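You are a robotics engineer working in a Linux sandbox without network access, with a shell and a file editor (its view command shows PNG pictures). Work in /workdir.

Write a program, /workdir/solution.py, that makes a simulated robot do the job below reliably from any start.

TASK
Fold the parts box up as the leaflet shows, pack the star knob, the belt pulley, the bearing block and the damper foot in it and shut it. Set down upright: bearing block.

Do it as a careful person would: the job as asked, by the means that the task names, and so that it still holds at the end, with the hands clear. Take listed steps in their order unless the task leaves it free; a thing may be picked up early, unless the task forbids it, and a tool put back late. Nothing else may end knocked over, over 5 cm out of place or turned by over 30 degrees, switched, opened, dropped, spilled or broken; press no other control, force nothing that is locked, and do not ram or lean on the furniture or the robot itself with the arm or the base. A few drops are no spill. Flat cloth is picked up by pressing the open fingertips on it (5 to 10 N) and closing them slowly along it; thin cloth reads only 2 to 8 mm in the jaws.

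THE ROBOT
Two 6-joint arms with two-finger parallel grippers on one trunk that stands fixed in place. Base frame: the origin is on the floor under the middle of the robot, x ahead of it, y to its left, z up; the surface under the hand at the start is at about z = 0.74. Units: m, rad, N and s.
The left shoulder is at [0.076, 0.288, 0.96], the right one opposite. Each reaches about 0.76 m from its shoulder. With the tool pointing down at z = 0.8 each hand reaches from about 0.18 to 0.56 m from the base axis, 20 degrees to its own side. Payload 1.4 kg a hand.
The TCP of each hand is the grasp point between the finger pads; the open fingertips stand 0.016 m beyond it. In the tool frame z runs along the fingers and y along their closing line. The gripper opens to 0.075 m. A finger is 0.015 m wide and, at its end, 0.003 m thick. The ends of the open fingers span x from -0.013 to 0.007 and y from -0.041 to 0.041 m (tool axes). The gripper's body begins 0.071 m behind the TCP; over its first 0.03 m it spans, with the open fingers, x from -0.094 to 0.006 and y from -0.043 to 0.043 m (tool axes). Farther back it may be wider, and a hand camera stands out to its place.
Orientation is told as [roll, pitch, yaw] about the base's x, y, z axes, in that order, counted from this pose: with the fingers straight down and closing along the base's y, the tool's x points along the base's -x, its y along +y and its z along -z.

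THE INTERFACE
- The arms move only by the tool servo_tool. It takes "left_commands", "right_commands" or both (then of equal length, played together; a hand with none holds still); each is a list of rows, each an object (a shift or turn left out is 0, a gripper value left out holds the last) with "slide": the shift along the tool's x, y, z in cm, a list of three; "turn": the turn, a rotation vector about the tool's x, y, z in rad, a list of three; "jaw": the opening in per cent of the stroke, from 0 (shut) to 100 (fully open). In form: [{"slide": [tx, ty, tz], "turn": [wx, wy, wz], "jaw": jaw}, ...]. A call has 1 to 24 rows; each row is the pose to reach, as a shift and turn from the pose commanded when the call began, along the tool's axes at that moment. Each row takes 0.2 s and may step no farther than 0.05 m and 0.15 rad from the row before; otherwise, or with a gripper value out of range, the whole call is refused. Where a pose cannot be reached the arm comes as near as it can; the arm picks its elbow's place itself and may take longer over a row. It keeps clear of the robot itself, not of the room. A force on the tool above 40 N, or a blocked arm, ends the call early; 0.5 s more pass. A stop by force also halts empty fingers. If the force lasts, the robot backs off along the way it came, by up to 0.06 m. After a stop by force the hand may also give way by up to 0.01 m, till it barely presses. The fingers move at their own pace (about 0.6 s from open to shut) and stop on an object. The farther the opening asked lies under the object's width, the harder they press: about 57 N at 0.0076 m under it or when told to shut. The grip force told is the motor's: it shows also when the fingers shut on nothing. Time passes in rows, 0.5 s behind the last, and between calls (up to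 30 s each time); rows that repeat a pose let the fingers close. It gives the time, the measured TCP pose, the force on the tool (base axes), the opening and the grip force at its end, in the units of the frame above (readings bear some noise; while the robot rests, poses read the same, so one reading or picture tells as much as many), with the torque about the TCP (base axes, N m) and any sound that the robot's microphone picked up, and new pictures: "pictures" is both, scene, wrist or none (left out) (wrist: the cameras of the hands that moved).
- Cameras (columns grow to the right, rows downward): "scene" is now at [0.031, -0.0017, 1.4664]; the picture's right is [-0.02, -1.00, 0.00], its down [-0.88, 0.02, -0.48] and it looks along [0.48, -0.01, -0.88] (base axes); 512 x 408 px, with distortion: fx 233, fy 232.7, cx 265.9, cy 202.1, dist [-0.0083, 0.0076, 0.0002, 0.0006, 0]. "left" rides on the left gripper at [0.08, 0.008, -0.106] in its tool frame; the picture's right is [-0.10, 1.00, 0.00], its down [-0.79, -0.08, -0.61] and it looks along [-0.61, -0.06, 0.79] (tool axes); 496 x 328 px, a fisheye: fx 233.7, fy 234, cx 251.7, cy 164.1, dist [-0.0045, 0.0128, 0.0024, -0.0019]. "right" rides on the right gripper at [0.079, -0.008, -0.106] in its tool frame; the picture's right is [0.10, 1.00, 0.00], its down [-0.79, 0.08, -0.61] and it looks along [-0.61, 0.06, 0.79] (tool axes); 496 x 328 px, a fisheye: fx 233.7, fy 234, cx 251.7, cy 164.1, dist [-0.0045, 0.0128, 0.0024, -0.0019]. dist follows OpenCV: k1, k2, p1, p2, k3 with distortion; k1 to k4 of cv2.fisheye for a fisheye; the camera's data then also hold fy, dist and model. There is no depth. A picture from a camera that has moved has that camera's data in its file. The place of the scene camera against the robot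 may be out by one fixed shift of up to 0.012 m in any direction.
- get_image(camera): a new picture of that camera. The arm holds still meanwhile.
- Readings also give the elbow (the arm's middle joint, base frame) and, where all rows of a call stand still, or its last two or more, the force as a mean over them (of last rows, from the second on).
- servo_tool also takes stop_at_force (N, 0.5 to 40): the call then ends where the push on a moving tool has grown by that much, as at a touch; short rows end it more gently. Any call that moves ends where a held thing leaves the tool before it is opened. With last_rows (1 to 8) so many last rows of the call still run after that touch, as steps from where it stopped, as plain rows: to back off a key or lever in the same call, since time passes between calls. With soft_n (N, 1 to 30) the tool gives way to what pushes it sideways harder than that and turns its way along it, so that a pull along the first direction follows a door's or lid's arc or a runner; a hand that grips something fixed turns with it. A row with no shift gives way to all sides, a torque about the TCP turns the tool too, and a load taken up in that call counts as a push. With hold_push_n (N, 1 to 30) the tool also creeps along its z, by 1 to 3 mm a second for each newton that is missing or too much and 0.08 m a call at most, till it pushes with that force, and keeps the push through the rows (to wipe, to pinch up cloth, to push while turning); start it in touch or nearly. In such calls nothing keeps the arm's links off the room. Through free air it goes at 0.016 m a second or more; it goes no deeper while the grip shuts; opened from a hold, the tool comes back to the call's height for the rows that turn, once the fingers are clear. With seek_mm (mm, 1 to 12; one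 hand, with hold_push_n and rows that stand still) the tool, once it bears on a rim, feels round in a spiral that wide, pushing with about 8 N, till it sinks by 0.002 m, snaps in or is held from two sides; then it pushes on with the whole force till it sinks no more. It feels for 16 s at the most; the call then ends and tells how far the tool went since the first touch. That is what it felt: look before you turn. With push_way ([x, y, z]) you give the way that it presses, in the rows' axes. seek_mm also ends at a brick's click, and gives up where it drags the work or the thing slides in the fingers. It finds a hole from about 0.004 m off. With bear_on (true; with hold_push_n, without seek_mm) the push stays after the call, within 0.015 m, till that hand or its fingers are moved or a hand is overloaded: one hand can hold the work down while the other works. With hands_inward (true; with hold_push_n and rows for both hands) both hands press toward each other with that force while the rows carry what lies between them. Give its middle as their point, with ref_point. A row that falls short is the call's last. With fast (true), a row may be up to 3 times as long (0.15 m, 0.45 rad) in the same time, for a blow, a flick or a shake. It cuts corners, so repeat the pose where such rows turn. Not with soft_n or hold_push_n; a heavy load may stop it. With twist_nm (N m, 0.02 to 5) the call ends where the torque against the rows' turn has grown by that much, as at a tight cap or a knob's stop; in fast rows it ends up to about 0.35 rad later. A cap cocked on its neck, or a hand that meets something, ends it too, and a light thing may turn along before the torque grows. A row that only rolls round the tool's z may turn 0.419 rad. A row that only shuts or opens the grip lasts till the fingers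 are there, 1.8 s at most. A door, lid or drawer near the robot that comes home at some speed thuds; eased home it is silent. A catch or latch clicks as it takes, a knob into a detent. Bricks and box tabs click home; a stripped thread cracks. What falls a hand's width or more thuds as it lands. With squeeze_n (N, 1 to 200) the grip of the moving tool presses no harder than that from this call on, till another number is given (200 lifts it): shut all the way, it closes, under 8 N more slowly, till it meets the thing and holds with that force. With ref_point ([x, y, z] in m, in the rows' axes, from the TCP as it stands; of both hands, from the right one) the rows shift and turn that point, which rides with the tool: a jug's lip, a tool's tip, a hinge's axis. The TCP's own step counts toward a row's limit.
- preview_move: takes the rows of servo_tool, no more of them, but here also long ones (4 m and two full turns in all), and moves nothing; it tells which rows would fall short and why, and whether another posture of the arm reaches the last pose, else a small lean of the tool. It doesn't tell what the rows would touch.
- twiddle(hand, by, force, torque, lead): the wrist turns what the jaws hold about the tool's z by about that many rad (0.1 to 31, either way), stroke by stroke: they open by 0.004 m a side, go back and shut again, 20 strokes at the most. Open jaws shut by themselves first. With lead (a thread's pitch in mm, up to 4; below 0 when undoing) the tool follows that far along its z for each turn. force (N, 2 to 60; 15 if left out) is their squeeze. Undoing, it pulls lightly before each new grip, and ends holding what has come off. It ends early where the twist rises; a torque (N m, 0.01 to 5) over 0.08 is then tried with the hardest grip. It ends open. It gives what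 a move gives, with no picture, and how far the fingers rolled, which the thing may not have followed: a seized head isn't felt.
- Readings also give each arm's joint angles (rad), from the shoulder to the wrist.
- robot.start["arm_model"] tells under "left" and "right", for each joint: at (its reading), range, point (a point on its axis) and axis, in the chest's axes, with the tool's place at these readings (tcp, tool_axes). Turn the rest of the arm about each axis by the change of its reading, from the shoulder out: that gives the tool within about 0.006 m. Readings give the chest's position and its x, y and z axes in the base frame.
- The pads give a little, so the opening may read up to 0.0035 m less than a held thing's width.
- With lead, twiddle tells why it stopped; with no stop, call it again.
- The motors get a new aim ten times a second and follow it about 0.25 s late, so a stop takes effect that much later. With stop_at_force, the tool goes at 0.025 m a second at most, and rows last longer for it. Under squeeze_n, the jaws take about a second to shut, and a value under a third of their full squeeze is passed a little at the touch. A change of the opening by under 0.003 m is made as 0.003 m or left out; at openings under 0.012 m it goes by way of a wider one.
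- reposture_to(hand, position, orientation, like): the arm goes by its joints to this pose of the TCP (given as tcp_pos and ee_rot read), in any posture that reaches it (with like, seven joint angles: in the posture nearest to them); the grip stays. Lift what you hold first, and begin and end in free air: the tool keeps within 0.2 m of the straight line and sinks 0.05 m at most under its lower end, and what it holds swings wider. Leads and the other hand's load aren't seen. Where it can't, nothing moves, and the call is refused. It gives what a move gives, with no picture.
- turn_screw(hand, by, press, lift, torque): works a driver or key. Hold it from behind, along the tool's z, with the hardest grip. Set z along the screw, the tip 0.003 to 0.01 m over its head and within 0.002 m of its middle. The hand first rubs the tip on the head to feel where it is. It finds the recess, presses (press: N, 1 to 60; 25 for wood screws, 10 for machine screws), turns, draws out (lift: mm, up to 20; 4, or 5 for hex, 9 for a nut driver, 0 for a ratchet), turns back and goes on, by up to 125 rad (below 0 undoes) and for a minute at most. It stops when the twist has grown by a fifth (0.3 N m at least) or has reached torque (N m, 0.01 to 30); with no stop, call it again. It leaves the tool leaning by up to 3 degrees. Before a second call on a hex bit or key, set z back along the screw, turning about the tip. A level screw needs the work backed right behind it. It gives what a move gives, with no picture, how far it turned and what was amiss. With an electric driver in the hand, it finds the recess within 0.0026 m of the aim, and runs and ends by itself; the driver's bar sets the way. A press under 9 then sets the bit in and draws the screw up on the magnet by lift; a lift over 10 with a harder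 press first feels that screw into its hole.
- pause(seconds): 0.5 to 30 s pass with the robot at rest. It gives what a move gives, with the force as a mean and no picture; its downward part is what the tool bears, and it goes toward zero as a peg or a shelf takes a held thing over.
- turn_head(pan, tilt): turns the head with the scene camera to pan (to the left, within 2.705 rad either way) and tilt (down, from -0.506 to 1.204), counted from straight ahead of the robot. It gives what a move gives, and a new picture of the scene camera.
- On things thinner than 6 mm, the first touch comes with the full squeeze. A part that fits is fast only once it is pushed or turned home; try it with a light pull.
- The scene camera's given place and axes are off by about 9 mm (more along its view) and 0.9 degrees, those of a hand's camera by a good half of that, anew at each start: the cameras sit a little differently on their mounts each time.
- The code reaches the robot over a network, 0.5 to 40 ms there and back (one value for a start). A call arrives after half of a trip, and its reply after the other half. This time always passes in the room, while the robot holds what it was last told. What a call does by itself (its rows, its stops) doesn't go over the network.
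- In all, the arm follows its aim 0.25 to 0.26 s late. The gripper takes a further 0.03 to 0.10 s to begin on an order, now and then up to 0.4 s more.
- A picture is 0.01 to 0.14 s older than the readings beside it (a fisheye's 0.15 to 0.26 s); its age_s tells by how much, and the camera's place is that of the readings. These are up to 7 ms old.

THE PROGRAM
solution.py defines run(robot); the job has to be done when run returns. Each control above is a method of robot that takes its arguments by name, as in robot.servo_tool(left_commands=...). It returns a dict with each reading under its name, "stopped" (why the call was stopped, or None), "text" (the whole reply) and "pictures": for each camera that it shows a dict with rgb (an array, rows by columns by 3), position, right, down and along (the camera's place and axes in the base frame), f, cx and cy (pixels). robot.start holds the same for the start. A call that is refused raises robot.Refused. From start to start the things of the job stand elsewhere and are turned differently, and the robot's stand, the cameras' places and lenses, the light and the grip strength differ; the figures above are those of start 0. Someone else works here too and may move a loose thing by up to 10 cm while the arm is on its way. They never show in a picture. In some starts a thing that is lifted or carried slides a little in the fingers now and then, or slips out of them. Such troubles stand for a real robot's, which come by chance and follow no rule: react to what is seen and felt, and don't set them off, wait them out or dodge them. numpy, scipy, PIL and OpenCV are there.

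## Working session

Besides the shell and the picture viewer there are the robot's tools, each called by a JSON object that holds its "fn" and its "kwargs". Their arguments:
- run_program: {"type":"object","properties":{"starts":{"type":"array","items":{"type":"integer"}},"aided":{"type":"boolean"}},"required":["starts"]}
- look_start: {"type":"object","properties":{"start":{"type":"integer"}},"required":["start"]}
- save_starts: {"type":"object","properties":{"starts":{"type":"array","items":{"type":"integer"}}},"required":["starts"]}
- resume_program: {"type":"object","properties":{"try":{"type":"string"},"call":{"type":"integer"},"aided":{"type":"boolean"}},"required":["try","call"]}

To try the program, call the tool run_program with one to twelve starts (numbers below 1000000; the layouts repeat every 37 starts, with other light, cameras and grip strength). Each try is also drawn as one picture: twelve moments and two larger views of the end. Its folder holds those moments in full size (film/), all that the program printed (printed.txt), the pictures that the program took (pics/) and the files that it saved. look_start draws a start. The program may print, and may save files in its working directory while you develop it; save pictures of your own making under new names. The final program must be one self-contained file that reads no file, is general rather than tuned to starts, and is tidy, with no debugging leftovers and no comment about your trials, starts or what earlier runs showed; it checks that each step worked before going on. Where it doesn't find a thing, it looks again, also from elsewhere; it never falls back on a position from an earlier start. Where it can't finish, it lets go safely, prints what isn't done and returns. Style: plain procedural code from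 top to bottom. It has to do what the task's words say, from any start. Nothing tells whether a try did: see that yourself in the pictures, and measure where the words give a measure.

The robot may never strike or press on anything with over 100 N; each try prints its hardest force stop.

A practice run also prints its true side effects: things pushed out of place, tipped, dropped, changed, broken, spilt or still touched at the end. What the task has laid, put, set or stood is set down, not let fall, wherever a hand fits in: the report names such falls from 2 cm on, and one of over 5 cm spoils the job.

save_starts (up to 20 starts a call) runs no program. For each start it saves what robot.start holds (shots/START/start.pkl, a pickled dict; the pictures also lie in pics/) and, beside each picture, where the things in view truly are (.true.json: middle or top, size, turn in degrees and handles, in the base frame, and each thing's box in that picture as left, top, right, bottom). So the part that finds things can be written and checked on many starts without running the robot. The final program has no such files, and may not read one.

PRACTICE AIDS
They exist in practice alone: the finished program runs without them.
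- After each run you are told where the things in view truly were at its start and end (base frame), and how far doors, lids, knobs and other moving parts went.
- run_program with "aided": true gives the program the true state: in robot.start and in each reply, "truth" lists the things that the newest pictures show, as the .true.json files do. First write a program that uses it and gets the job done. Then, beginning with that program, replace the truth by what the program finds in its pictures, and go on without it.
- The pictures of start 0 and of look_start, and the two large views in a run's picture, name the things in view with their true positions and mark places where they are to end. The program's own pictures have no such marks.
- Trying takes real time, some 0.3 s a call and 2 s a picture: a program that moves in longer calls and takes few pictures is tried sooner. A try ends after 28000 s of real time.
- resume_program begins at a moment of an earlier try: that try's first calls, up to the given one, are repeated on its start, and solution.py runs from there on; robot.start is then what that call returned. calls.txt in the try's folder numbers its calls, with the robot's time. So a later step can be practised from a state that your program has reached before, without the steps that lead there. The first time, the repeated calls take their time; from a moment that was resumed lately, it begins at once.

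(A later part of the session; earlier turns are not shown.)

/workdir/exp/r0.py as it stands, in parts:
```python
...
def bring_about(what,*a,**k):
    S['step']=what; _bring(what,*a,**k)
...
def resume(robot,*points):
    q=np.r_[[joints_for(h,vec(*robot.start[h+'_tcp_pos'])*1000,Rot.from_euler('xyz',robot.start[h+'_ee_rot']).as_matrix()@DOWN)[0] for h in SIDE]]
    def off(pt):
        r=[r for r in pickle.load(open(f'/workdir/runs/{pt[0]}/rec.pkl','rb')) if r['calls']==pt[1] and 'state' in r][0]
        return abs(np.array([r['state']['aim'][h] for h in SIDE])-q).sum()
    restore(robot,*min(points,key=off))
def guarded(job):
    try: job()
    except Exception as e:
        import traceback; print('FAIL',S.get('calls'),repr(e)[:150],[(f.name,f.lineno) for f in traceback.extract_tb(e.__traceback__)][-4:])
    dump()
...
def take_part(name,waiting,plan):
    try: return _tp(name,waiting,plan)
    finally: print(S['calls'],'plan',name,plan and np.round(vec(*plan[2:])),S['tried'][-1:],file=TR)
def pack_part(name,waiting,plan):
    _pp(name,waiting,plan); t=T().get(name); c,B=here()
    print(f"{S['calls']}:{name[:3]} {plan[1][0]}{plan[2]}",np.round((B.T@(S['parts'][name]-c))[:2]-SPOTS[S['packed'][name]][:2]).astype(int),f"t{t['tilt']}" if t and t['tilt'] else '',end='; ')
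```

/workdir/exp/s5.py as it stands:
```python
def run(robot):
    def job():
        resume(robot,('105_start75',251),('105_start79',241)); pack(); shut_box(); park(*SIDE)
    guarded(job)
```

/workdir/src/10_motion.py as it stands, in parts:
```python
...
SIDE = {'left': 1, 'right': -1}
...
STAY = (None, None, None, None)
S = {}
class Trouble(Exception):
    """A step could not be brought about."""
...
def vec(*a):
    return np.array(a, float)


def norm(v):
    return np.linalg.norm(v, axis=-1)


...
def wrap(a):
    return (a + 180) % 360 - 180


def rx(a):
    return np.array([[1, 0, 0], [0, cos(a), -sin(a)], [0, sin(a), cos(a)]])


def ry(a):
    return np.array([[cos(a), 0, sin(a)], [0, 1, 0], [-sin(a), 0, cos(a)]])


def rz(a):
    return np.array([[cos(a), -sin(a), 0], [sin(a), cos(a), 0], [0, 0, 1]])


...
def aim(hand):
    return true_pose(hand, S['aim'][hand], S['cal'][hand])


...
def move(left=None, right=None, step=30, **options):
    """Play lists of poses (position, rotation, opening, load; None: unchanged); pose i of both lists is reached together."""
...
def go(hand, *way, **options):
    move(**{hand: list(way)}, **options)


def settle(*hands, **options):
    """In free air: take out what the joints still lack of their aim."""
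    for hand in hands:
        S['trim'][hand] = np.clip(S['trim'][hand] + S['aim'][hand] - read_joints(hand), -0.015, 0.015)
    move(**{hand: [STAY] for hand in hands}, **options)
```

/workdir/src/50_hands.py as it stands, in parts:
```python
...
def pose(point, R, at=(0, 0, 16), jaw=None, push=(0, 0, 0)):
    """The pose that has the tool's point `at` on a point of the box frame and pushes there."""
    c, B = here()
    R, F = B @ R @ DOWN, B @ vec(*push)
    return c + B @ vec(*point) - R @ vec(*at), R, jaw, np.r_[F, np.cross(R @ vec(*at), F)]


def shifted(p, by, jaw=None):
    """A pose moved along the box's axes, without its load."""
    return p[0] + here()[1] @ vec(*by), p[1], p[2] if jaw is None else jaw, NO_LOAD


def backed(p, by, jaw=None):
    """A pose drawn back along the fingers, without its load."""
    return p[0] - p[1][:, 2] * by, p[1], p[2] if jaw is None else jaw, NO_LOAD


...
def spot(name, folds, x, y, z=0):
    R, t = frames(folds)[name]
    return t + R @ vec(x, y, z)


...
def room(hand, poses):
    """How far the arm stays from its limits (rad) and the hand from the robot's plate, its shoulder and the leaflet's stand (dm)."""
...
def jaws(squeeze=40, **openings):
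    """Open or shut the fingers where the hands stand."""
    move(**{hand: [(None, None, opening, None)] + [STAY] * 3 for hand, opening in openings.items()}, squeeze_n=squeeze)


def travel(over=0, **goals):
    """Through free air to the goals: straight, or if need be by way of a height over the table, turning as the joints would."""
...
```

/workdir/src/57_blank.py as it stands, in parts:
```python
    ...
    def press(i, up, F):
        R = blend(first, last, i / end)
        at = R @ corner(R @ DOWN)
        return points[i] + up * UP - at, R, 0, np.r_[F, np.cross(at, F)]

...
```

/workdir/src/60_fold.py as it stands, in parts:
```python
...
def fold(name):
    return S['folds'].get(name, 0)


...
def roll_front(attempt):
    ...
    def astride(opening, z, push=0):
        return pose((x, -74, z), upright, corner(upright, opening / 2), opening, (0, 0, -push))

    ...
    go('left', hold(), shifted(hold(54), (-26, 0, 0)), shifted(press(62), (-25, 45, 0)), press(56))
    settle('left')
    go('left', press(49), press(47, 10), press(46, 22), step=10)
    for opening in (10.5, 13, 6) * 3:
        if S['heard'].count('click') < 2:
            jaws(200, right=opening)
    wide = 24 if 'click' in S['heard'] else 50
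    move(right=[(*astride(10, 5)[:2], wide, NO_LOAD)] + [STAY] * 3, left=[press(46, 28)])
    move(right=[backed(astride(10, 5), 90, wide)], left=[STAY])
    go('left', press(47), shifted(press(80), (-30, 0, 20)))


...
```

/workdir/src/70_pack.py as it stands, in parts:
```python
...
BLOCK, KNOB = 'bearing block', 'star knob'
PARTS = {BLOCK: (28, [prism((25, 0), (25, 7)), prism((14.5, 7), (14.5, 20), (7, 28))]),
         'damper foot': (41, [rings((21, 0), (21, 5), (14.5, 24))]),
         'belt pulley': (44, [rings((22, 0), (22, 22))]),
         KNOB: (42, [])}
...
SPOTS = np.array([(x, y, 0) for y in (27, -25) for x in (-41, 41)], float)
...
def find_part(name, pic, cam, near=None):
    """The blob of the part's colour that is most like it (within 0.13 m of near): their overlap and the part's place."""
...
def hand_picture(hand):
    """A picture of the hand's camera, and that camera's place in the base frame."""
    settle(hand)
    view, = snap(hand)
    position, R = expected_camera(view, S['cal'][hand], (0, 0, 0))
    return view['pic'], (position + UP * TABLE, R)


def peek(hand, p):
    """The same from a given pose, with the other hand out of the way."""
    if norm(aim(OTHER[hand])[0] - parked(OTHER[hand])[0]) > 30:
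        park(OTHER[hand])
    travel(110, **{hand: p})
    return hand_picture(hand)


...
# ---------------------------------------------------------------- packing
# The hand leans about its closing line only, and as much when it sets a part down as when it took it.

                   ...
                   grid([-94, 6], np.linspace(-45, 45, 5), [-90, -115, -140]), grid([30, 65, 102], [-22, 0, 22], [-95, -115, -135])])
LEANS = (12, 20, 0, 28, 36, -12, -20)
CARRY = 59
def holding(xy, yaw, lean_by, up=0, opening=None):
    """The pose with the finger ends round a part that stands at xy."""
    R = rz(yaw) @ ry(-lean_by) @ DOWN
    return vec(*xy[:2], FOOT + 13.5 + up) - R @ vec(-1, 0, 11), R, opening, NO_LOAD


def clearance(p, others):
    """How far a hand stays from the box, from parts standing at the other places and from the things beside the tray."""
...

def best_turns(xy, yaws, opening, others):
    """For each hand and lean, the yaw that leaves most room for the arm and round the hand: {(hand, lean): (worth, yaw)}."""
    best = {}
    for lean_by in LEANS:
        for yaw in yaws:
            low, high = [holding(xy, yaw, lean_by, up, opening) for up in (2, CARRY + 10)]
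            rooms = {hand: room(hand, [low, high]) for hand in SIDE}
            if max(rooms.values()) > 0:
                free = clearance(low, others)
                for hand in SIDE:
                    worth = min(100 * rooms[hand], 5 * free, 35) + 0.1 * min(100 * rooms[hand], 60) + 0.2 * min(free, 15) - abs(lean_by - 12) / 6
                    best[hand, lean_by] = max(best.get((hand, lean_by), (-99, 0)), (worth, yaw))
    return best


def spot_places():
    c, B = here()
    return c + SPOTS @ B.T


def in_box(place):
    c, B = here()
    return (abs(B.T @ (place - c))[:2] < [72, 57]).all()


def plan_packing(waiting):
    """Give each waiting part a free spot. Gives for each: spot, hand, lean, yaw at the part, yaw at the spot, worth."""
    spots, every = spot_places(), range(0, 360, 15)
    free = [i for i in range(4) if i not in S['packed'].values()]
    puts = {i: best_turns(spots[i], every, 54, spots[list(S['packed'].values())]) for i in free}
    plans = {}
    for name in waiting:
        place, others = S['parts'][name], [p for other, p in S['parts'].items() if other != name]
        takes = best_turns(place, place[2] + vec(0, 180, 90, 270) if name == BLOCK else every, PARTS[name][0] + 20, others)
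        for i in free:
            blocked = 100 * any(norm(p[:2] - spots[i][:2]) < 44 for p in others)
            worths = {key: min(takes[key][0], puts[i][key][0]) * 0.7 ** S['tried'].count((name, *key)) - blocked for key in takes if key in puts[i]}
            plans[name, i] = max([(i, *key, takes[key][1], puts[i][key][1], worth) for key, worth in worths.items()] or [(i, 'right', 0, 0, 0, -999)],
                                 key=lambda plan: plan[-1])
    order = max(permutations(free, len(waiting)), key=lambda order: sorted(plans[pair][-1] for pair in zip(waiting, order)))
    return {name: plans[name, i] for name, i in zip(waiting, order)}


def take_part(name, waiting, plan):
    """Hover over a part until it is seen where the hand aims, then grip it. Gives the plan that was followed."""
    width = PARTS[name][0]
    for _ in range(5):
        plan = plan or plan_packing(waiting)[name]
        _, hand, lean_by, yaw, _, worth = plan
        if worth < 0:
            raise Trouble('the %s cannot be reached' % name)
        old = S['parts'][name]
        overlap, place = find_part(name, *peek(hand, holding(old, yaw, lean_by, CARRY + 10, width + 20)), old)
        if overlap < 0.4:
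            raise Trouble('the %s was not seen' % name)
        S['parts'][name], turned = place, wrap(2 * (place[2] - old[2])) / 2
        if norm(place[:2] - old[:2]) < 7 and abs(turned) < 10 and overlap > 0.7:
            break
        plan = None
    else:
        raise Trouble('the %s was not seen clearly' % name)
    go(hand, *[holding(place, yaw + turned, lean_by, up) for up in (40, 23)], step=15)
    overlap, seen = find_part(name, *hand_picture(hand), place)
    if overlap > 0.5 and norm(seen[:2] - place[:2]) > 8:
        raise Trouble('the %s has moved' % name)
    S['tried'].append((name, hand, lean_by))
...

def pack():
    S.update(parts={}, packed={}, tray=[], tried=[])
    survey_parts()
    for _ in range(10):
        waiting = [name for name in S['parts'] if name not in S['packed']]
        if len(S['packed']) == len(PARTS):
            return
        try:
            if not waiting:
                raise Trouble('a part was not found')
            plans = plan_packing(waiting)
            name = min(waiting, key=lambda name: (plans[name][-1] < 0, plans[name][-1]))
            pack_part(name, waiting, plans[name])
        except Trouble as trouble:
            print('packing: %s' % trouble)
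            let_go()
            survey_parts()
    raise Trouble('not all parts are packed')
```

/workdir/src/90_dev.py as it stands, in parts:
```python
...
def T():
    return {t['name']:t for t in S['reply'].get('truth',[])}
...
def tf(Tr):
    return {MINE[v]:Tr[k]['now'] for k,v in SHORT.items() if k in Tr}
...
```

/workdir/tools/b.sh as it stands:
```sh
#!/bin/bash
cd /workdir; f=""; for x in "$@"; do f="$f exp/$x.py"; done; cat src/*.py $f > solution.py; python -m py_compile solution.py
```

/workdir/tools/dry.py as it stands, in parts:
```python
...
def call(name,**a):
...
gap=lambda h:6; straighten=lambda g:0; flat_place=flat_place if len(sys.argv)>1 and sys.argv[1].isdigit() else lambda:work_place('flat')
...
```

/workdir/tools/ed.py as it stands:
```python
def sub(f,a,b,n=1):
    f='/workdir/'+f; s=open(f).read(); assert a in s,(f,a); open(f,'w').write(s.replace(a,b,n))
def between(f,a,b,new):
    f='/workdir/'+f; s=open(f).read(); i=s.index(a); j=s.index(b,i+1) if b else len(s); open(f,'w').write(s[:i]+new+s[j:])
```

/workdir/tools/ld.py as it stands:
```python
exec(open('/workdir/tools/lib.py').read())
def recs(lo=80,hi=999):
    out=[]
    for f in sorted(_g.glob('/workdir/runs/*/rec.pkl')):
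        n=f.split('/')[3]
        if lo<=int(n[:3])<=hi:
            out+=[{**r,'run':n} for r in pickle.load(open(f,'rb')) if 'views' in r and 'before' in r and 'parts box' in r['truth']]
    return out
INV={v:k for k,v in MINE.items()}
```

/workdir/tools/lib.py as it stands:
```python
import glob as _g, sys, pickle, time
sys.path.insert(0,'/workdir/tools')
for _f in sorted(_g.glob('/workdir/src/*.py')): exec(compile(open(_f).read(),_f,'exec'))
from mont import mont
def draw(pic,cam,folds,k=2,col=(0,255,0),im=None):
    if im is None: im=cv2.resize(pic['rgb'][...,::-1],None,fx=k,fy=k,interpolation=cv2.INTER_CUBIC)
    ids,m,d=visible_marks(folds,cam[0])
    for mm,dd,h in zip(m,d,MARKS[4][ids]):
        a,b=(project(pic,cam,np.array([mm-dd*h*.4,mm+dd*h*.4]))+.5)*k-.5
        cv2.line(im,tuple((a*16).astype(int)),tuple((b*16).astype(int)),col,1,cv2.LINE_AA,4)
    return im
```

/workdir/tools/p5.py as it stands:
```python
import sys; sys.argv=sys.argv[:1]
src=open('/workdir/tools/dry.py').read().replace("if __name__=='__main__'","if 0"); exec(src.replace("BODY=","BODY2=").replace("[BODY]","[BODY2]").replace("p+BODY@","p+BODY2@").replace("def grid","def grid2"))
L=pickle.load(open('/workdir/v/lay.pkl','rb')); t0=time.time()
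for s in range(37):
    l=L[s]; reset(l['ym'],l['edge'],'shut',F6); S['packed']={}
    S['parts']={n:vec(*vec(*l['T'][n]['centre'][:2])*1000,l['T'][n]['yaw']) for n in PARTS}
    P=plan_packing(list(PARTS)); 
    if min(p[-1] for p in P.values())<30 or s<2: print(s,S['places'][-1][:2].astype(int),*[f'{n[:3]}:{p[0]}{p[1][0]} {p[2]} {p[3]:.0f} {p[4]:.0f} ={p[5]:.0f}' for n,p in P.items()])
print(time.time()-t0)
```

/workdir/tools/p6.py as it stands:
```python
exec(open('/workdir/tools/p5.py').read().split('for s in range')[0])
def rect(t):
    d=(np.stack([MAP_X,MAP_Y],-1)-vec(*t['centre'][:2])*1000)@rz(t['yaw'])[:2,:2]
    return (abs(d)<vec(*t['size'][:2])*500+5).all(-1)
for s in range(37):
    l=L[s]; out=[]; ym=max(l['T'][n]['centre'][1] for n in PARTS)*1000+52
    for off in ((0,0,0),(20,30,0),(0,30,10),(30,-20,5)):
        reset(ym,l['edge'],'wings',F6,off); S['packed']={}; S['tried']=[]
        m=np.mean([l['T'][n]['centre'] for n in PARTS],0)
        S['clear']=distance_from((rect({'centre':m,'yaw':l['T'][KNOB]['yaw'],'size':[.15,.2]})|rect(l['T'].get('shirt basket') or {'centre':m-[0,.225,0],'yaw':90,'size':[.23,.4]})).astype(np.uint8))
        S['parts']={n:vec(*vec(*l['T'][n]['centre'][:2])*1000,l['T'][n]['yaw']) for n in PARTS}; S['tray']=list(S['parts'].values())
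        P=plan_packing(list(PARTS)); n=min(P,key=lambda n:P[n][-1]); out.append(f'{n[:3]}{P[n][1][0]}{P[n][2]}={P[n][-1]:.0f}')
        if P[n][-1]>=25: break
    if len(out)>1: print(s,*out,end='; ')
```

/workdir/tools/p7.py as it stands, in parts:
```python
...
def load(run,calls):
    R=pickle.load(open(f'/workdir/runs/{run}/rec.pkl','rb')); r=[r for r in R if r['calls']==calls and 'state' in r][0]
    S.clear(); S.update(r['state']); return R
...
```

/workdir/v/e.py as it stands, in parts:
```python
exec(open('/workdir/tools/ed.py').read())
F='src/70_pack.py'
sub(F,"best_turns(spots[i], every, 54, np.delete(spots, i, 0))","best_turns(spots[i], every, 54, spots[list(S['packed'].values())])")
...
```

```bash
cd /workdir; python - <<'E'
exec(open('/workdir/tools/ed.py').read())
f='src/70_pack.py'
sub(f,"# The hand leans about its closing line only, and as much when it sets a part down as when it took it.",
      "# The hand leans about its closing line only, and (nearly) as much when it sets a part down as when it took it.")
sub(f,"LEANS = (12, 20, 0, 28, 36, -12, -20)","LEANS = (12, 20, 0, 28, 36, -12, -20, -28)")
between(f,"def best_turns(","def spot_places(",'''def best_turns(xy, yaws, opening, others):
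    """For each hand and lean, which of the yaws {yaw: liking} leaves most room for the arm and round the hand: {(hand, lean): (worth, yaw)}."""
    best = {}
    for lean_by in LEANS:
        for yaw, liking in yaws.items():
            low, high = [holding(xy, yaw, lean_by, up, opening) for up in (2, CARRY + 10)]
            rooms = {hand: room(hand, [low, high]) for hand in SIDE}
            if max(rooms.values()) > 0:
                free = clearance(low, others)
                for hand in SIDE:
                    worth = min(100 * rooms[hand], 5 * free, 35)
                    if worth > 0:
                        worth = (worth + 0.1 * min(100 * rooms[hand], 60) + 0.2 * min(free, 15)) * liking * (1 - abs(lean_by - 12) / 220)
                    best[hand, lean_by] = max(best.get((hand, lean_by), (-99, 0)), (worth, yaw))
    return best


''')
between(f,"def plan_packing(","def pack():",'''def plan_packing(waiting):
    """Give each waiting part a free spot. Gives for each: worth, spot, hand, yaw and lean at the part, yaw and lean at the spot."""
    spots, every = spot_places(), dict.fromkeys(range(0, 360, 15), 1)
    free = [i for i in range(4) if i not in S['packed'].values()]
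    puts = {i: best_turns(spots[i], every, 54, spots[list(S['packed'].values())]) for i in free}
    plans = {}
    for name in waiting:
        place, others = S['parts'][name], [p for other, p in S['parts'].items() if other != name]
        square = {place[2] + yaw + off: 0.6 if off else 1 for yaw in (0, 90, 180, 270) for off in (0, -9, 9)}
        takes = best_turns(place, square if name == BLOCK else every, PARTS[name][0] + 20, others)
        for i in free:
            blocked = 100 * any(norm(p[:2] - spots[i][:2]) < 44 for p in others)
            choices = [(-999, i, 'right', (0, 0), (0, 0))]
            for (hand, lean_by), (taking, yaw) in takes.items():
                for (same_hand, new_lean), (putting, new_yaw) in puts[i].items():
                    if same_hand == hand and abs(new_lean - lean_by) <= 12:
                        worth = min(taking, putting)
                        worth *= 0.7 ** S['tried'].count((name, hand, lean_by)) * (1 if new_lean == lean_by else 0.35) if worth > 0 else 1
                        choices.append((worth - blocked, i, hand, (yaw, lean_by), (new_yaw, new_lean)))
            plans[name, i] = max(choices)
    order = max(permutations(free, len(waiting)), key=lambda order: sorted(plans[pair][0] for pair in zip(waiting, order)))
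    return {name: plans[name, i] for name, i in zip(waiting, order)}


def take_part(name, waiting, plan):
    """Hover over a part until it is seen where the hand aims, then grip it. Gives the plan that was followed."""
    width = PARTS[name][0]
    for _ in range(5):
        plan = plan or plan_packing(waiting)[name]
        worth, _, hand, (yaw, lean_by), _ = plan
        old = S['parts'][name]
        if worth < -4:
            raise Trouble('the %s cannot be reached' % name)
        overlap, place = find_part(name, *peek(hand, holding(old, yaw, lean_by, CARRY + 10, width + 20)), old)
        if overlap < 0.4:
            raise Trouble('the %s was not seen' % name)
        S['parts'][name], turned = place, wrap(2 * (place[2] - old[2])) / 2
        if norm(place[:2] - old[:2]) < 7 and abs(turned) < (10 if worth > 20 else 5) and overlap > 0.7:
            break
        plan = None
    else:
        raise Trouble('the %s was not seen clearly' % name)
    go(hand, *[holding(place, yaw + turned, lean_by, up) for up in (40, 23)], step=15)
    overlap, seen = find_part(name, *hand_picture(hand), place)
    if overlap > 0.5 and norm(seen[:2] - place[:2]) > 8:
        raise Trouble('the %s has moved' % name)
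    S['tried'].append((name, hand, lean_by))
    go(hand, *[holding(place, yaw + turned, lean_by, up, width + wider) for up, wider in ((6, 20), (6, 12), (6, 12), (0, 12))], stop_at_force=16)
    jaws(25, **{hand: 0})
    if abs(gap(hand) - width) > 7:
        raise Trouble('the %s is not between the fingers' % name)
    return plan


def pack_part(name, waiting, plan):
    _, i, hand, (_, old_lean), (yaw, lean_by) = take_part(name, waiting, plan)
    goal, held = spot_places()[i], gap(hand)
    S['carrying'] = True
    try:
        go(hand, shifted((*aim(hand), None), (0, 0, CARRY)), step=15)
        travel(**{hand: holding(goal, yaw, lean_by, CARRY + abs(lean_by - old_lean) / 3)})
        settle(hand)
        go(hand, holding(goal, yaw, lean_by, 10), step=12)
        settle(hand)
        go(hand, holding(goal, yaw, lean_by, abs(lean_by - old_lean) / 4 - 1.5), STAY, step=4)
    finally:
        S['carrying'] = False
    if gap(hand) < held - 12:
        raise Trouble('the %s has slipped from the fingers' % name)
    jaws(25, **{hand: min(gap(hand) + 10, 56)})
    go(hand, holding(goal, yaw, lean_by, CARRY + 10), step=15)
    jaws(**{hand: 75})
    overlap, place = find_part(name, *hand_picture(hand), goal)
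    if overlap < 0.3 or not in_box(place):
        raise Trouble('the %s is not seen in the box' % name)
    S['parts'][name], S['packed'][name] = goal * [1, 1, 0], i


''')
sub(f,"key=lambda name: (plans[name][-1] < 0, plans[name][-1])","key=lambda name: (plans[name][0] <= 0, abs(plans[name][0]))")
sub('exp/r0.py',"plan and np.round(vec(*plan[2:]))","plan and np.round(vec(plan[0],plan[1],*plan[3],*plan[4]))")
sub('exp/r0.py',"""print(f"{S['calls']}:{name[:3]} {plan[1][0]}{plan[2]}",np.round((B.T@(S['parts'][name]-c))[:2]-SPOTS[S['packed'][name]][:2]).astype(int),""",
 """print(f"{S['calls']}:{name[:3]} {plan[2][0]}{plan[3][1]}"+(f'>{plan[4][1]}' if plan[4][1]!=plan[3][1] else ''),np.round((B.T@(vec(*t['centre'])*1000+S['err']*[1,1,0]-c))[:2]-SPOTS[S['packed'][name]][:2]).astype(int) if t else '?',""")
sub('tools/p6.py',"n=min(P,key=lambda n:P[n][-1]); out.append(f'{n[:3]}{P[n][1][0]}{P[n][2]}={P[n][-1]:.0f}')","n=min(P,key=lambda n:P[n][0]); out.append(f'{n[:3]}{P[n][2][0]}{P[n][3][1]}>{P[n][4][1]}={P[n][0]:.0f}')")
sub('tools/p6.py',"P[n][-1]>=25","P[n][0]>=25")
sub('tools/p6.py',"exec(open('/workdir/tools/p5.py').read().split('for s in range')[0])","exec(open('/workdir/tools/p5.py').read().split('for s in range')[0])")
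E
sed -i "s/('105_start75',251),('105_start79',241)/('108_start80',236),('108_start90',230)/" exp/s5.py
time python tools/p6.py; tools/b.sh r0 s5
```

```text
2 belr-20>-20=24 bell-12>-12=20 belr-12>-12=20 belr-20>-20=21; 6 bear36>36=19 bear36>36=19 bear36>36=19 bear36>36=19; 16 bear-20>-20=12 bear-20>-20=12 bear-20>-20=12 bear-20>-20=12; 26 beal36>36=22 beal36>36=22 bear36>36=23 bear36>36=28; 33 bear28>28=24 bear28>28=24 bear28>28=24 bear28>28=24; 
real	1m47.295s
user	1m45.615s
sys	0m0.186s
```

{"fn": "resume_program", "kwargs": {"try": "108_start80", "call": 236, "aided": true}}

```text
start 80: the program ran to its end; ended at 875 s after 150 calls; force stops 0; side effects: none; picture: runs/109_start80/film.png
truly, at the start (base frame, m): parts box middle [0.48, 0.196, 0.741], turned -96.0 degrees; star knob middle [0.492, -0.014, 0.756], turned -95.0 degrees; parts box inside top [0.481, 0.196, 0.743], turned -96.0 degrees; belt pulley middle [0.486, -0.086, 0.755], turned -95.0 degrees; bearing block middle [0.589, -0.023, 0.758], turned -5.0 degrees; damper foot middle [0.583, -0.094, 0.756], turned -95.0 degrees; parts box right front ear middle [0.374, 0.099, 0.741], turned to -0.0 degrees (shut 90.0, open 0.0); parts box inner wall middle [0.338, 0.211, 0.741], turned to 0.0 degrees (shut 90.0, open 0.0); parts box wall top middle [0.362, 0.209, 0.741], turned to -0.0 degrees (shut 90.0, open 0.0); parts box front wall middle [0.387, 0.206, 0.741], turned to -0.0 degrees (shut 90.0, open 0.0); parts box right side middle [0.469, 0.089, 0.741], turned to 0.0 degrees (shut 90.0, open 0.0); parts box left front ear middle [0.396, 0.314, 0.741], turned to -0.0 degrees (shut 90.0, open 0.0); blue t-shirt middle [0.488, -0.299, 0.777], its own corners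 (two of the hem, then the upper outer ends) [[0.464, -0.328, 0.745], [0.475, -0.269, 0.745], [0.458, -0.21, 0.745], [0.534, -0.345, 0.745]], the middle of its top edge [0.502, -0.272, 0.804], 19% lying open; order tray middle [0.539, -0.055, 0.747], turned -95.0 degrees; shirt basket middle [0.48, -0.29, 0.77], turned -90.0 degrees; parts box right back ear middle [0.561, 0.08, 0.741], turned to 0.0 degrees (shut 90.0, open 0.0)
truly, at the end (base frame, m): parts box inside top [0.395, 0.134, 0.743], turned -89.0 degrees; folded blue t-shirt middle [0.455, 0.645, 0.771], turned -89.0 degrees; parts box left side middle [0.392, 0.22, 0.763], turned to 90.1 degrees (shut 90.0, open 0.0); parts box left lid wing middle [0.394, 0.217, 0.767], turned to 87.5 degrees (shut 90.0, open 0.0); folded blue t-shirt middle [0.465, 0.649, 0.75], turned -91.0 degrees; blue t-shirt middle [0.488, -0.299, 0.777], its own corners (two of the hem, then the upper outer ends) [[0.464, -0.328, 0.745], [0.475, -0.269, 0.745], [0.458, -0.21, 0.745], [0.534, -0.345, 0.745]], the middle of its top edge [0.502, -0.272, 0.804], 19% lying open; shirt basket middle [0.48, -0.29, 0.77], turned -90.0 degrees; parts box wall top middle [0.325, 0.133, 0.785], turned to 78.3 degrees (shut 90.0, open 0.0); parts box front wall middle [0.322, 0.132, 0.763], turned to 89.5 degrees (shut 90.0, open 0.0); parts box inner wall middle [0.329, 0.133, 0.765], turned to 100.6 degrees (shut 90.0, open 0.0); parts box lid flap middle [0.332, 0.133, 0.764], turned to 89.5 degrees (shut 90.0, open 0.0); parts box lid middle [0.398, 0.134, 0.783], turned to 90.9 degrees (shut 90.0, open 0.0)
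truly, parts that move: parts box right front ear turns from 90 (shut) to 0 (open) degrees: -0 at the start, -13.7 to 150.5 on the way, 89.5 at the end; parts box inner wall turns from 90 (shut) to 0 (open) degrees: 0 at the start, 0 to 114.7 on the way, 100.6 at the end; parts box wall top turns from 90 (shut) to 0 (open) degrees: -0 at the start, -0 to 81.4 on the way, 78.3 at the end; parts box front wall turns from 90 (shut) to 0 (open) degrees: -0 at the start, -0 to 91.6 on the way, 89.5 at the end; parts box right side turns from 90 (shut) to 0 (open) degrees: 0 at the start, 0 to 140.9 on the way, 89.5 at the end; parts box left front ear turns from 90 (shut) to 0 (open) degrees: -0 at the start, -30.4 to 141.5 on the way, 89.6 at the end; parts box right back ear turns from 90 (shut) to 0 (open) degrees: 0 at the start, -13.6 to 143 on the way, 89.9 at the end; parts box left side turns from 90 (shut) to 0 (open) degrees: 0 at the start, 0 to 147.2 on the way, 90.1 at the end
260:bea r36 [-3 -3] ; 283:sta l20 [-3 -3] ; packing: the damper foot has moved
315:dam r36 [-1 -1] ; 338:bel l36 [ 0 -5] ; 342:; 354:; 385:RBE89 BW93 LID91 LW88 RW87 FL90;
```

{"fn": "resume_program", "kwargs": {"try": "108_start90", "call": 230, "aided": true}}

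```text
start 90: the program ran to its end; ended at 854 s after 141 calls; force stops 0; side effects: none; picture: runs/110_start90/film.png
truly, at the start (base frame, m): parts box middle [0.382, 0.118, 0.741], turned -110.0 degrees; star knob middle [0.29, -0.195, 0.756], turned 65.0 degrees; parts box inside top [0.383, 0.117, 0.743], turned -110.0 degrees; belt pulley middle [0.32, -0.129, 0.755], turned 65.0 degrees; bearing block middle [0.201, -0.154, 0.758], turned 155.0 degrees; damper foot middle [0.231, -0.088, 0.756], turned 65.0 degrees; parts box right front ear middle [0.255, 0.048, 0.741], turned to -0.0 degrees (shut 90.0, open 0.0); parts box right side middle [0.345, 0.016, 0.741], turned to 0.0 degrees (shut 90.0, open 0.0); parts box front wall middle [0.294, 0.149, 0.741], turned to -0.0 degrees (shut 90.0, open 0.0); parts box wall top middle [0.27, 0.158, 0.741], turned to -0.0 degrees (shut 90.0, open 0.0); parts box inner wall middle [0.247, 0.166, 0.741], turned to 0.0 degrees (shut 90.0, open 0.0); order tray middle [0.26, -0.141, 0.747], turned 65.0 degrees; blue t-shirt middle [0.338, -0.399, 0.777], its own corners (two of the hem, then the upper outer ends) [[0.314, -0.428, 0.745], [0.325, -0.369, 0.745], [0.308, -0.31, 0.745], [0.384, -0.445, 0.745]], the middle of its top edge [0.352, -0.372, 0.804], 19% lying open; shirt basket middle [0.33, -0.39, 0.77], turned -90.0 degrees; parts box right back ear middle [0.432, -0.015, 0.741], turned to 0.0 degrees (shut 90.0, open 0.0); parts box left front ear middle [0.329, 0.252, 0.741], turned to -0.0 degrees (shut 90.0, open 0.0)
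truly, at the end (base frame, m): parts box inside top [0.391, 0.076, 0.743], turned -87.0 degrees; folded blue t-shirt middle [0.305, 0.545, 0.771], turned -89.0 degrees; blue t-shirt middle [0.338, -0.399, 0.777], its own corners (two of the hem, then the upper outer ends) [[0.314, -0.428, 0.745], [0.325, -0.369, 0.745], [0.308, -0.31, 0.745], [0.384, -0.445, 0.745]], the middle of its top edge [0.352, -0.372, 0.804], 19% lying open; shirt basket middle [0.33, -0.39, 0.77], turned -90.0 degrees; folded blue t-shirt middle [0.315, 0.549, 0.75], turned -91.0 degrees; box leaflet middle [0.579, 0.531, 0.873], turned -88.0 degrees; order tray middle [0.26, -0.141, 0.747], turned 65.0 degrees; parts box left side middle [0.384, 0.162, 0.763], turned to 90.1 degrees (shut 90.0, open 0.0); parts box left lid wing middle [0.387, 0.159, 0.767], turned to 87.5 degrees (shut 90.0, open 0.0); parts box wall top middle [0.321, 0.072, 0.785], turned to 88.2 degrees (shut 90.0, open 0.0)
truly, parts that move: parts box right front ear turns from 90 (shut) to 0 (open) degrees: -0 at the start, -34.9 to 149.3 on the way, 89.5 at the end; parts box right side turns from 90 (shut) to 0 (open) degrees: 0 at the start, 0 to 148.3 on the way, 90 at the end; parts box front wall turns from 90 (shut) to 0 (open) degrees: -0 at the start, -0 to 90.7 on the way, 89.3 at the end; parts box wall top turns from 90 (shut) to 0 (open) degrees: -0 at the start, -0 to 89.7 on the way, 88.2 at the end; parts box inner wall turns from 90 (shut) to 0 (open) degrees: 0 at the start, 0 to 108.3 on the way, 89.5 at the end; parts box right back ear turns from 90 (shut) to 0 (open) degrees: 0 at the start, -34.8 to 148.3 on the way, 89.6 at the end; parts box left front ear turns from 90 (shut) to 0 (open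) degrees: -0 at the start, -23.6 to 148.1 on the way, 89.5 at the end; parts box left side turns from 90 (shut) to 0 (open) degrees: 0 at the start, 0 to 144.5 on the way, 90.1 at the end
254:bea r-20 [ 1 -1] ; 277:dam l-20 [-1 -1] ; 300:sta r12 [ 2 -1] ; 323:bel l28 [-4 -6] ; 327:; 339:; 370:BW90 LID91 LW88 RW88(93) FL89;
```

```bash
cd /workdir; grep -n "roll_front\|click\|seat_front\|press_rim" runs/108_start80/trace.txt | cut -c1-220; echo; grep -n "roll_front\|click\|seat_front\|press_rim" runs/108_start90/trace.txt | cut -c1-220; grep -h "wall top turns" -o runs/*/film.png 2>/dev/null | head -1; for r in runs/105_* runs/108_*; do echo $r $(grep -c click $r/trace.txt) $(grep -o "WT[0-9]*" $r/trace.txt | tail -3) $(grep -o "IW[0-9]*" $r/trace.txt | tail -2); done
```

```text
133:137 travel<roll_front:14 L[-34,36,12] e0,1,0 F0,-4,1 g0 R[35,-181,16] e-1,0,0 F0,-1,1 g14     
134:138 roll_front:15 L[-34,36,5] e-2,-2,-4 F-2,0,21 g0     
135:139 roll_front:16 R[35,-161,11] e-1,-8,-2 F3,-5,2 g13 FW21    
136:140 roll_front:17 R[34,-68,73] e0,-1,-1 F2,-5,4 g45 LS84 RFE100 LFE102 FW92 WT27 IW12    
137:141 roll_front:17 R[34,-58,48] e-1,-1,-1 F3,-4,9 g42 LFE100 WT59 IW31    
138:142 roll_front:20 R[30,-59,6] e-1,0,-1 F0,0,5 g29 RS87 LS87 RFE89 LFE89 FW88 WT64 IW89    
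139:143 roll_front:21 R[30,-69,6] e-1,3,0 F1,0,1 g10 FW90 IW114   STOP stopped in row 4 (right hand): the held thing left the tool; the comma 
140:144 roll_front:21 L[-34,36,5] e-2,-2,-5 F-3,-1,24 g0 R[30,-69,6] e-1,2,0 F-2,2,2 g10     
141:145 jaws<roll_front:22 R[30,-69,6] e-1,2,0 F-2,4,2 g9     
142:146 roll_front:24 L[-62,-65,56] e0,-1,-3 F0,3,-2 g0  box d2,0,-0   
143:147 settle<roll_front:25 L[-62,-65,56] e0,0,-0 F-1,3,-1 g0  box d2,0,-0   
144:148 roll_front:26 L[-62,-66,46] e0,-2,-0 F-3,2,20 g0  box d2,0,-0   
145:149 jaws<roll_front:29 R[30,-69,6] e0,2,0 F3,-2,2 g11 WT71 IW107 box d2,-1,-1   
146:150 jaws<roll_front:29 R[30,-69,6] e0,1,0 F2,-2,2 g14  box d2,-1,-1   
147:151 jaws<roll_front:29 R[30,-69,6] e0,1,0 F-2,2,2 g9 IW109 box d2,-1,-1   
148:152 jaws<roll_front:29 R[30,-69,6] e0,1,0 F-2,2,2 g11 RS89 LS89 WT81 IW98 box d2,-1,-1 click, click  
149:153 roll_front:31 L[-62,-66,46] e0,-2,-2 F-3,3,23 g0 R[30,-69,8] e0,0,2 F-1,1,0 g24  box d2,-1,-0   
150:154 roll_front:32 L[-62,-66,46] e0,-2,-2 F-2,3,22 g0 R[72,-69,87] e0,-1,-1 F-4,3,-1 g24  box d2,-1,-0   
151:155 roll_front:33 L[-92,-65,100] e-1,1,1 F0,0,-2 g0  box d2,-1,-0   

133:137 travel<roll_front:14 L[-34,36,12] e1,-1,1 F1,0,1 g0 R[35,-181,16] e-2,1,2 F1,0,1 g14     
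134:138 roll_front:15 L[-34,36,5] e-1,-5,-5 F-1,-1,21 g0     
135:139 roll_front:16 R[35,-161,11] e-1,-8,-1 F3,-5,2 g14 FW18 IW1    
136:140 roll_front:17 R[34,-68,73] e-1,-2,-2 F3,-4,4 g45 RFE91 LFE92 FW91 WT27 IW13    
137:141 roll_front:17 R[34,-58,48] e-2,0,-2 F2,-1,6 g42 LS87 RFE94 LFE97 WT77    
138:142 roll_front:20 R[30,-59,6] e-3,1,-1 F-2,0,2 g30 RS89 LS89 RFE89 LFE89 FW88 WT85 IW68    
139:143 roll_front:21 R[30,-69,6] e-3,2,-0 F-2,4,2 g10 FW90 WT70 IW108 box d0,2,1   
140:144 jaws<roll_front:22 R[30,-69,6] e-3,2,-0 F2,-1,-1 g9 WT72 box d0,2,1   
141:145 roll_front:24 L[-62,-65,56] e-1,0,-0 F0,3,-0 g0     
142:146 settle<roll_front:25 L[-62,-65,56] e0,-1,0 F0,1,-1 g0     
143:147 roll_front:26 L[-62,-65,46] e0,-3,-2 F-4,2,22 g0     
144:148 jaws<roll_front:29 R[30,-69,6] e-3,1,-0 F-2,2,0 g11 WT85 IW94  click, click  
145:149 roll_front:31 L[-62,-65,46] e-1,-4,-5 F-4,1,23 g0 R[30,-69,8] e-4,-1,1 F1,-1,-0 g24 WT89 IW90    
146:150 roll_front:32 L[-62,-65,46] e0,-4,-5 F-4,2,24 g0 R[72,-69,87] e0,1,-3 F-2,3,0 g24     
147:151 roll_front:33 L[-92,-65,100] e0,0,1 F0,2,-2 g0     
runs/105_start74 1 WT71 WT87 WT90 IW92 IW89
runs/105_start75 1 WT72 WT74 WT90 IW107 IW90
runs/105_start77 1 WT78 WT88 WT91 IW88 IW90
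runs/105_start79 1 WT70 WT85 WT87 IW94 IW92
runs/105_start81 1 WT78 WT86 WT89 IW93 IW90
runs/105_start83 1 WT70 WT87 WT89 IW93 IW90
runs/108_start76 1 WT77 WT89 WT90 IW91 IW89
runs/108_start78 1 WT79 WT87 WT90 IW93 IW90
runs/108_start80 1 WT64 WT71 WT81 IW109 IW98
runs/108_start84 1 WT72 WT87 WT88 IW93 IW91
runs/108_start88 1 WT77 WT88 WT90 IW92 IW89
runs/108_start90 1 WT72 WT85 WT89 IW94 IW90
```

```bash
cd /workdir; cat > tools/q1.py <<'E'
exec(open('/workdir/tools/ld.py').read())
for f in sorted(_g.glob('/workdir/runs/10[58]*/rec.pkl')):
    R=pickle.load(open(f,'rb')); r=[r for r in R if r['tag']=='front wall' and 'state' in r][0]
    S.clear(); S.update(r['before']); o=[]
    for hand,x,out in (('left',-62,33),('left',-30,10),('left',0,0),('right',30,10)):
        o.append([round(100*room(hand,[pose((x,-68,z),rx(t)@ry(-SIDE[hand]*(out+t/2))@rz(90)) for z in (45,80)])) for t in (-5,0,5,10,15)])
    print(f.split('/')[3],S['places'][-1].astype(int),*o,round(tf(r['truth']).get('rim',0)))
E
python tools/q1.py; grep -n "'front'\|'rim'\|'inner'" src/20_vision.py | head
```

```text
105_start74 [449  70 -90] [77, 91, 91, 88, 85] [56, 70, 85, 96, 86] [38, 54, 69, 84, 86] [23, 36, 50, 64, 77] 90
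105_start75 [448  70 -89] [77, 90, 93, 90, 81] [54, 69, 83, 91, 81] [36, 51, 67, 82, 82] [23, 37, 50, 64, 78] 91
105_start77 [448  70 -90] [72, 85, 93, 89, 82] [51, 65, 80, 91, 82] [33, 49, 64, 79, 82] [24, 37, 51, 65, 77] 91
105_start79 [435 214 -89] [59, 68, 76, 80, 73] [64, 76, 87, 81, 71] [59, 71, 84, 81, 72] [-31, -18, -6, 7, 20] 88
105_start81 [449 114 -89] [67, 80, 88, 83, 79] [54, 68, 82, 91, 80] [41, 55, 70, 85, 82] [8, 21, 34, 48, 61] 90
105_start83 [440 175 -89] [67, 78, 88, 84, 78] [66, 79, 91, 94, 82] [58, 71, 84, 92, 82] [-16, -3, 10, 23, 36] 89
108_start76 [449  85 -90] [49, 52, 55, 59, 63] [51, 65, 80, 89, 80] [34, 50, 65, 80, 80] [18, 31, 45, 58, 72] 90
108_start78 [450  69 -90] [81, 95, 93, 90, 87] [59, 74, 89, 100, 88] [41, 57, 71, 85, 88] [22, 36, 49, 63, 77] 90
108_start80 [446 157 -89] [68, 79, 89, 86, 80] [63, 76, 89, 91, 80] [53, 67, 81, 89, 80] [-10, 3, 16, 29, 42] 81
108_start84 [441 187 -90] [58, 67, 77, 84, 74] [59, 71, 84, 82, 73] [52, 65, 78, 82, 72] [-20, -8, 5, 18, 31] 89
108_start88 [448  70 -90] [76, 90, 91, 88, 85] [55, 70, 84, 95, 85] [37, 53, 68, 83, 86] [24, 38, 51, 65, 78] 90
108_start90 [451  77 -90] [79, 92, 97, 94, 86] [58, 73, 88, 97, 85] [41, 57, 72, 86, 85] [18, 32, 45, 59, 72] 90
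10:        'front': ('floor', (0, -71.6), (0, -1), [(-86.8, -71.6), (-86.8, -114.7), (86.8, -114.7), (86.8, -71.6)]),
11:        'rim': ('front', (0, -114.7), (0, -1), [(-83, -114.7), (-83, -121.5), (83, -121.5), (83, -114.7)]),
12:        'inner': ('rim', (0, -121.5), (0, -1), [(-83, -121.5), (-82, -162), (-66, -162), (-64, -165), (-32, -165), (-30, -162),
52:            lines.append((name, 'twin' if name in ('rim', 'inner') else 'crease', a + unit(b - a) * 6, b - unit(b - a) * 6))
76:        if name == 'inner':
```

```bash
cd /workdir; python - <<'E'
exec(open('/workdir/tools/ed.py').read())
sub('src/60_fold.py',"""    move(right=[backed(astride(10, 5), 90, wide)], left=[STAY])
""","""    move(right=[backed(astride(10, 5), 90, wide)], left=[press(46, 36)])
    call('pause', seconds=4)
""")
import pickle
print([(r['calls'],r['tag']) for r in pickle.load(open('/workdir/runs/108_start80/rec.pkl','rb')) if 'state' in r])
E
cat > exp/s6.py <<'E'
def run(robot):
    def job():
        resume(robot,('108_start80',136)); S['sights']=['front']; bring_about('front wall', roll_front, ['rim'], lambda: fold('rim')>50)
    guarded(job)
E
tools/b.sh r0 s6
```

```text
[(59, None), (70, "right side's crease"), (81, "left side's crease"), (90, 'left side'), (99, 'right side'), (110, 'right front ear'), (121, 'left front ear'), (136, 'front crease'), (159, 'front wall'), (174, 'left back ear'), (189, 'right back ear'), (236, 'lid creases')]
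```

{"fn": "resume_program", "kwargs": {"try": "108_start80", "call": 136, "aided": true}}

```text
start 80: the program ran to its end; ended at 392 s after 21 calls; force stops 0; side effects: none; picture: runs/111_start80/film.png
truly, at the start (base frame, m): parts box middle [0.48, 0.196, 0.741], turned -96.0 degrees; star knob middle [0.492, -0.014, 0.756], turned -95.0 degrees; parts box inside top [0.481, 0.196, 0.743], turned -96.0 degrees; belt pulley middle [0.486, -0.086, 0.755], turned -95.0 degrees; bearing block middle [0.589, -0.023, 0.758], turned -5.0 degrees; damper foot middle [0.583, -0.094, 0.756], turned -95.0 degrees; parts box right front ear middle [0.374, 0.099, 0.741], turned to -0.0 degrees (shut 90.0, open 0.0); parts box inner wall middle [0.338, 0.211, 0.741], turned to 0.0 degrees (shut 90.0, open 0.0); parts box wall top middle [0.362, 0.209, 0.741], turned to -0.0 degrees (shut 90.0, open 0.0); parts box front wall middle [0.387, 0.206, 0.741], turned to -0.0 degrees (shut 90.0, open 0.0); parts box right side middle [0.469, 0.089, 0.741], turned to 0.0 degrees (shut 90.0, open 0.0); parts box left front ear middle [0.396, 0.314, 0.741], turned to -0.0 degrees (shut 90.0, open 0.0); blue t-shirt middle [0.488, -0.299, 0.777], its own corners (two of the hem, then the upper outer ends) [[0.464, -0.328, 0.745], [0.475, -0.269, 0.745], [0.458, -0.21, 0.745], [0.534, -0.345, 0.745]], the middle of its top edge [0.502, -0.272, 0.804], 19% lying open; order tray middle [0.539, -0.055, 0.747], turned -95.0 degrees; shirt basket middle [0.48, -0.29, 0.77], turned -90.0 degrees; parts box right back ear middle [0.561, 0.08, 0.741], turned to 0.0 degrees (shut 90.0, open 0.0)
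truly, at the end (base frame, m): parts box middle [0.451, 0.149, 0.742], turned -91.0 degrees; star knob middle [0.492, -0.014, 0.756], turned -95.0 degrees; parts box inside top [0.453, 0.149, 0.743], turned -91.0 degrees; belt pulley middle [0.486, -0.086, 0.755], turned -95.0 degrees; bearing block middle [0.589, -0.023, 0.758], turned -5.0 degrees; damper foot middle [0.583, -0.094, 0.756], turned -95.0 degrees; parts box wall top middle [0.383, 0.15, 0.785], turned to 89.2 degrees (shut 90.0, open 0.0); parts box front wall middle [0.379, 0.15, 0.763], turned to 89.3 degrees (shut 90.0, open 0.0); parts box right side middle [0.449, 0.062, 0.763], turned to 89.0 degrees (shut 90.0, open 0.0); parts box left side middle [0.453, 0.236, 0.763], turned to 89.1 degrees (shut 90.0, open 0.0); parts box right back ear middle [0.542, 0.06, 0.763], turned to -1.2 degrees (shut 90.0, open 0.0); parts box left back ear middle [0.545, 0.239, 0.763], turned to -13.2 degrees (shut 90.0, open 0.0); parts box back wall middle [0.544, 0.147, 0.742], turned to -0.1 degrees (shut 90.0, open 0.0); order tray middle [0.539, -0.055, 0.747], turned -95.0 degrees; parts box left lid wing middle [0.637, 0.243, 0.742], turned to 1.4 degrees (shut 90.0, open 0.0); parts box right lid wing middle [0.633, 0.047, 0.742], turned to 1.4 degrees (shut 90.0, open 0.0)
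truly, parts that move: parts box right front ear turns from 90 (shut) to 0 (open) degrees: -0 at the start, -13.7 to 150.5 on the way, 89.5 at the end; parts box inner wall turns from 90 (shut) to 0 (open) degrees: 0 at the start, 0 to 111.1 on the way, 89.8 at the end; parts box wall top turns from 90 (shut) to 0 (open) degrees: -0 at the start, -0 to 89.2 on the way, 89.2 at the end; parts box front wall turns from 90 (shut) to 0 (open) degrees: -0 at the start, -0 to 91.6 on the way, 89.3 at the end; parts box right side turns from 90 (shut) to 0 (open) degrees: 0 at the start, 0 to 140.9 on the way, 89 at the end; parts box left front ear turns from 90 (shut) to 0 (open) degrees: -0 at the start, -30.4 to 141.5 on the way, 89.5 at the end; parts box right back ear turns from 90 (shut) to 0 (open) degrees: 0 at the start, -13.6 to 0.6 on the way, -1.2 at the end; parts box left side turns from 90 (shut) to 0 (open) degrees: 0 at the start, 0 to 147.2 on the way, 89.1 at the end
157:RS89 LFE90 FW89 IW90 WT89;
```

```bash
cd /workdir; cut -c1-200 runs/111_start80/trace.txt | head -20
tools/b.sh r0 r1
```

```text
137 travel<roll_front:14 L[-34,36,12] e-1,1,1 F-1,-2,3 g0 R[35,-181,16] e-1,0,1 F0,1,2 g14     
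138 roll_front:15 L[-34,36,5] e-3,-2,-4 F-2,1,22 g0     
139 roll_front:16 R[35,-161,11] e1,-7,-2 F4,-4,1 g13 FW21    
140 roll_front:17 R[34,-68,73] e1,-1,-1 F3,-6,4 g46 LS84 RFE100 LFE102 FW92 WT27 IW13    
141 roll_front:17 R[34,-58,48] e0,-1,-1 F1,-2,9 g43 LFE100 WT60 IW30    
142 roll_front:20 R[30,-59,6] e0,-3,-1 F0,-1,8 g29 RS88 LS88 RFE89 LFE89 FW88 WT69 IW90    
143 roll_front:21 R[30,-69,6] e-2,2,0 F1,0,1 g10 FW90 IW110   STOP stopped in row 4 (right hand): the held thing left the tool; the comma 
144 roll_front:21 L[-34,36,5] e-2,-3,-4 F-1,0,24 g0 R[30,-69,6] e-2,3,-0 F2,-1,1 g10     
145 jaws<roll_front:22 R[30,-69,6] e-1,3,0 F-4,3,-0 g9     
146 roll_front:24 L[-62,-65,56] e0,-1,-3 F-1,3,-1 g0  box d2,0,-0   
147 settle<roll_front:25 L[-62,-65,56] e0,-1,-0 F0,2,-0 g0  box d2,0,-0   
148 roll_front:26 L[-62,-66,46] e-1,-2,-1 F-2,1,20 g0  box d2,0,-0   
149 jaws<roll_front:29 R[30,-69,6] e-1,1,1 F1,-2,-1 g11 WT81 IW98 box d2,-1,-0 click, click  
150 roll_front:31 L[-62,-66,46] e-1,-2,-2 F-3,0,22 g0 R[30,-69,8] e0,0,-0 F-3,2,-1 g24  box d2,-1,-0   
151 roll_front:32 L[-62,-66,46] e-1,-5,-4 F-4,2,26 g0 R[72,-69,87] e0,1,0 F-2,2,-1 g24 WT86 IW92 box d2,-1,-0   
152 roll_front:33 WT89 IW90 box d2,-1,-0   
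153 roll_front:34 L[-92,-65,100] e0,-1,1 F0,0,-0 g0  box d2,-1,-0   
154 travel<views_from:4 L[-68,-86,151] e0,-2,1 F0,0,-1 g75 R[68,-86,151] e1,0,-0 F-3,2,0 g75  box d2,-1,-0   
155 anchor:4  box d2,-1,-0   
156 anchor:4  box d2,-1,-0   
```

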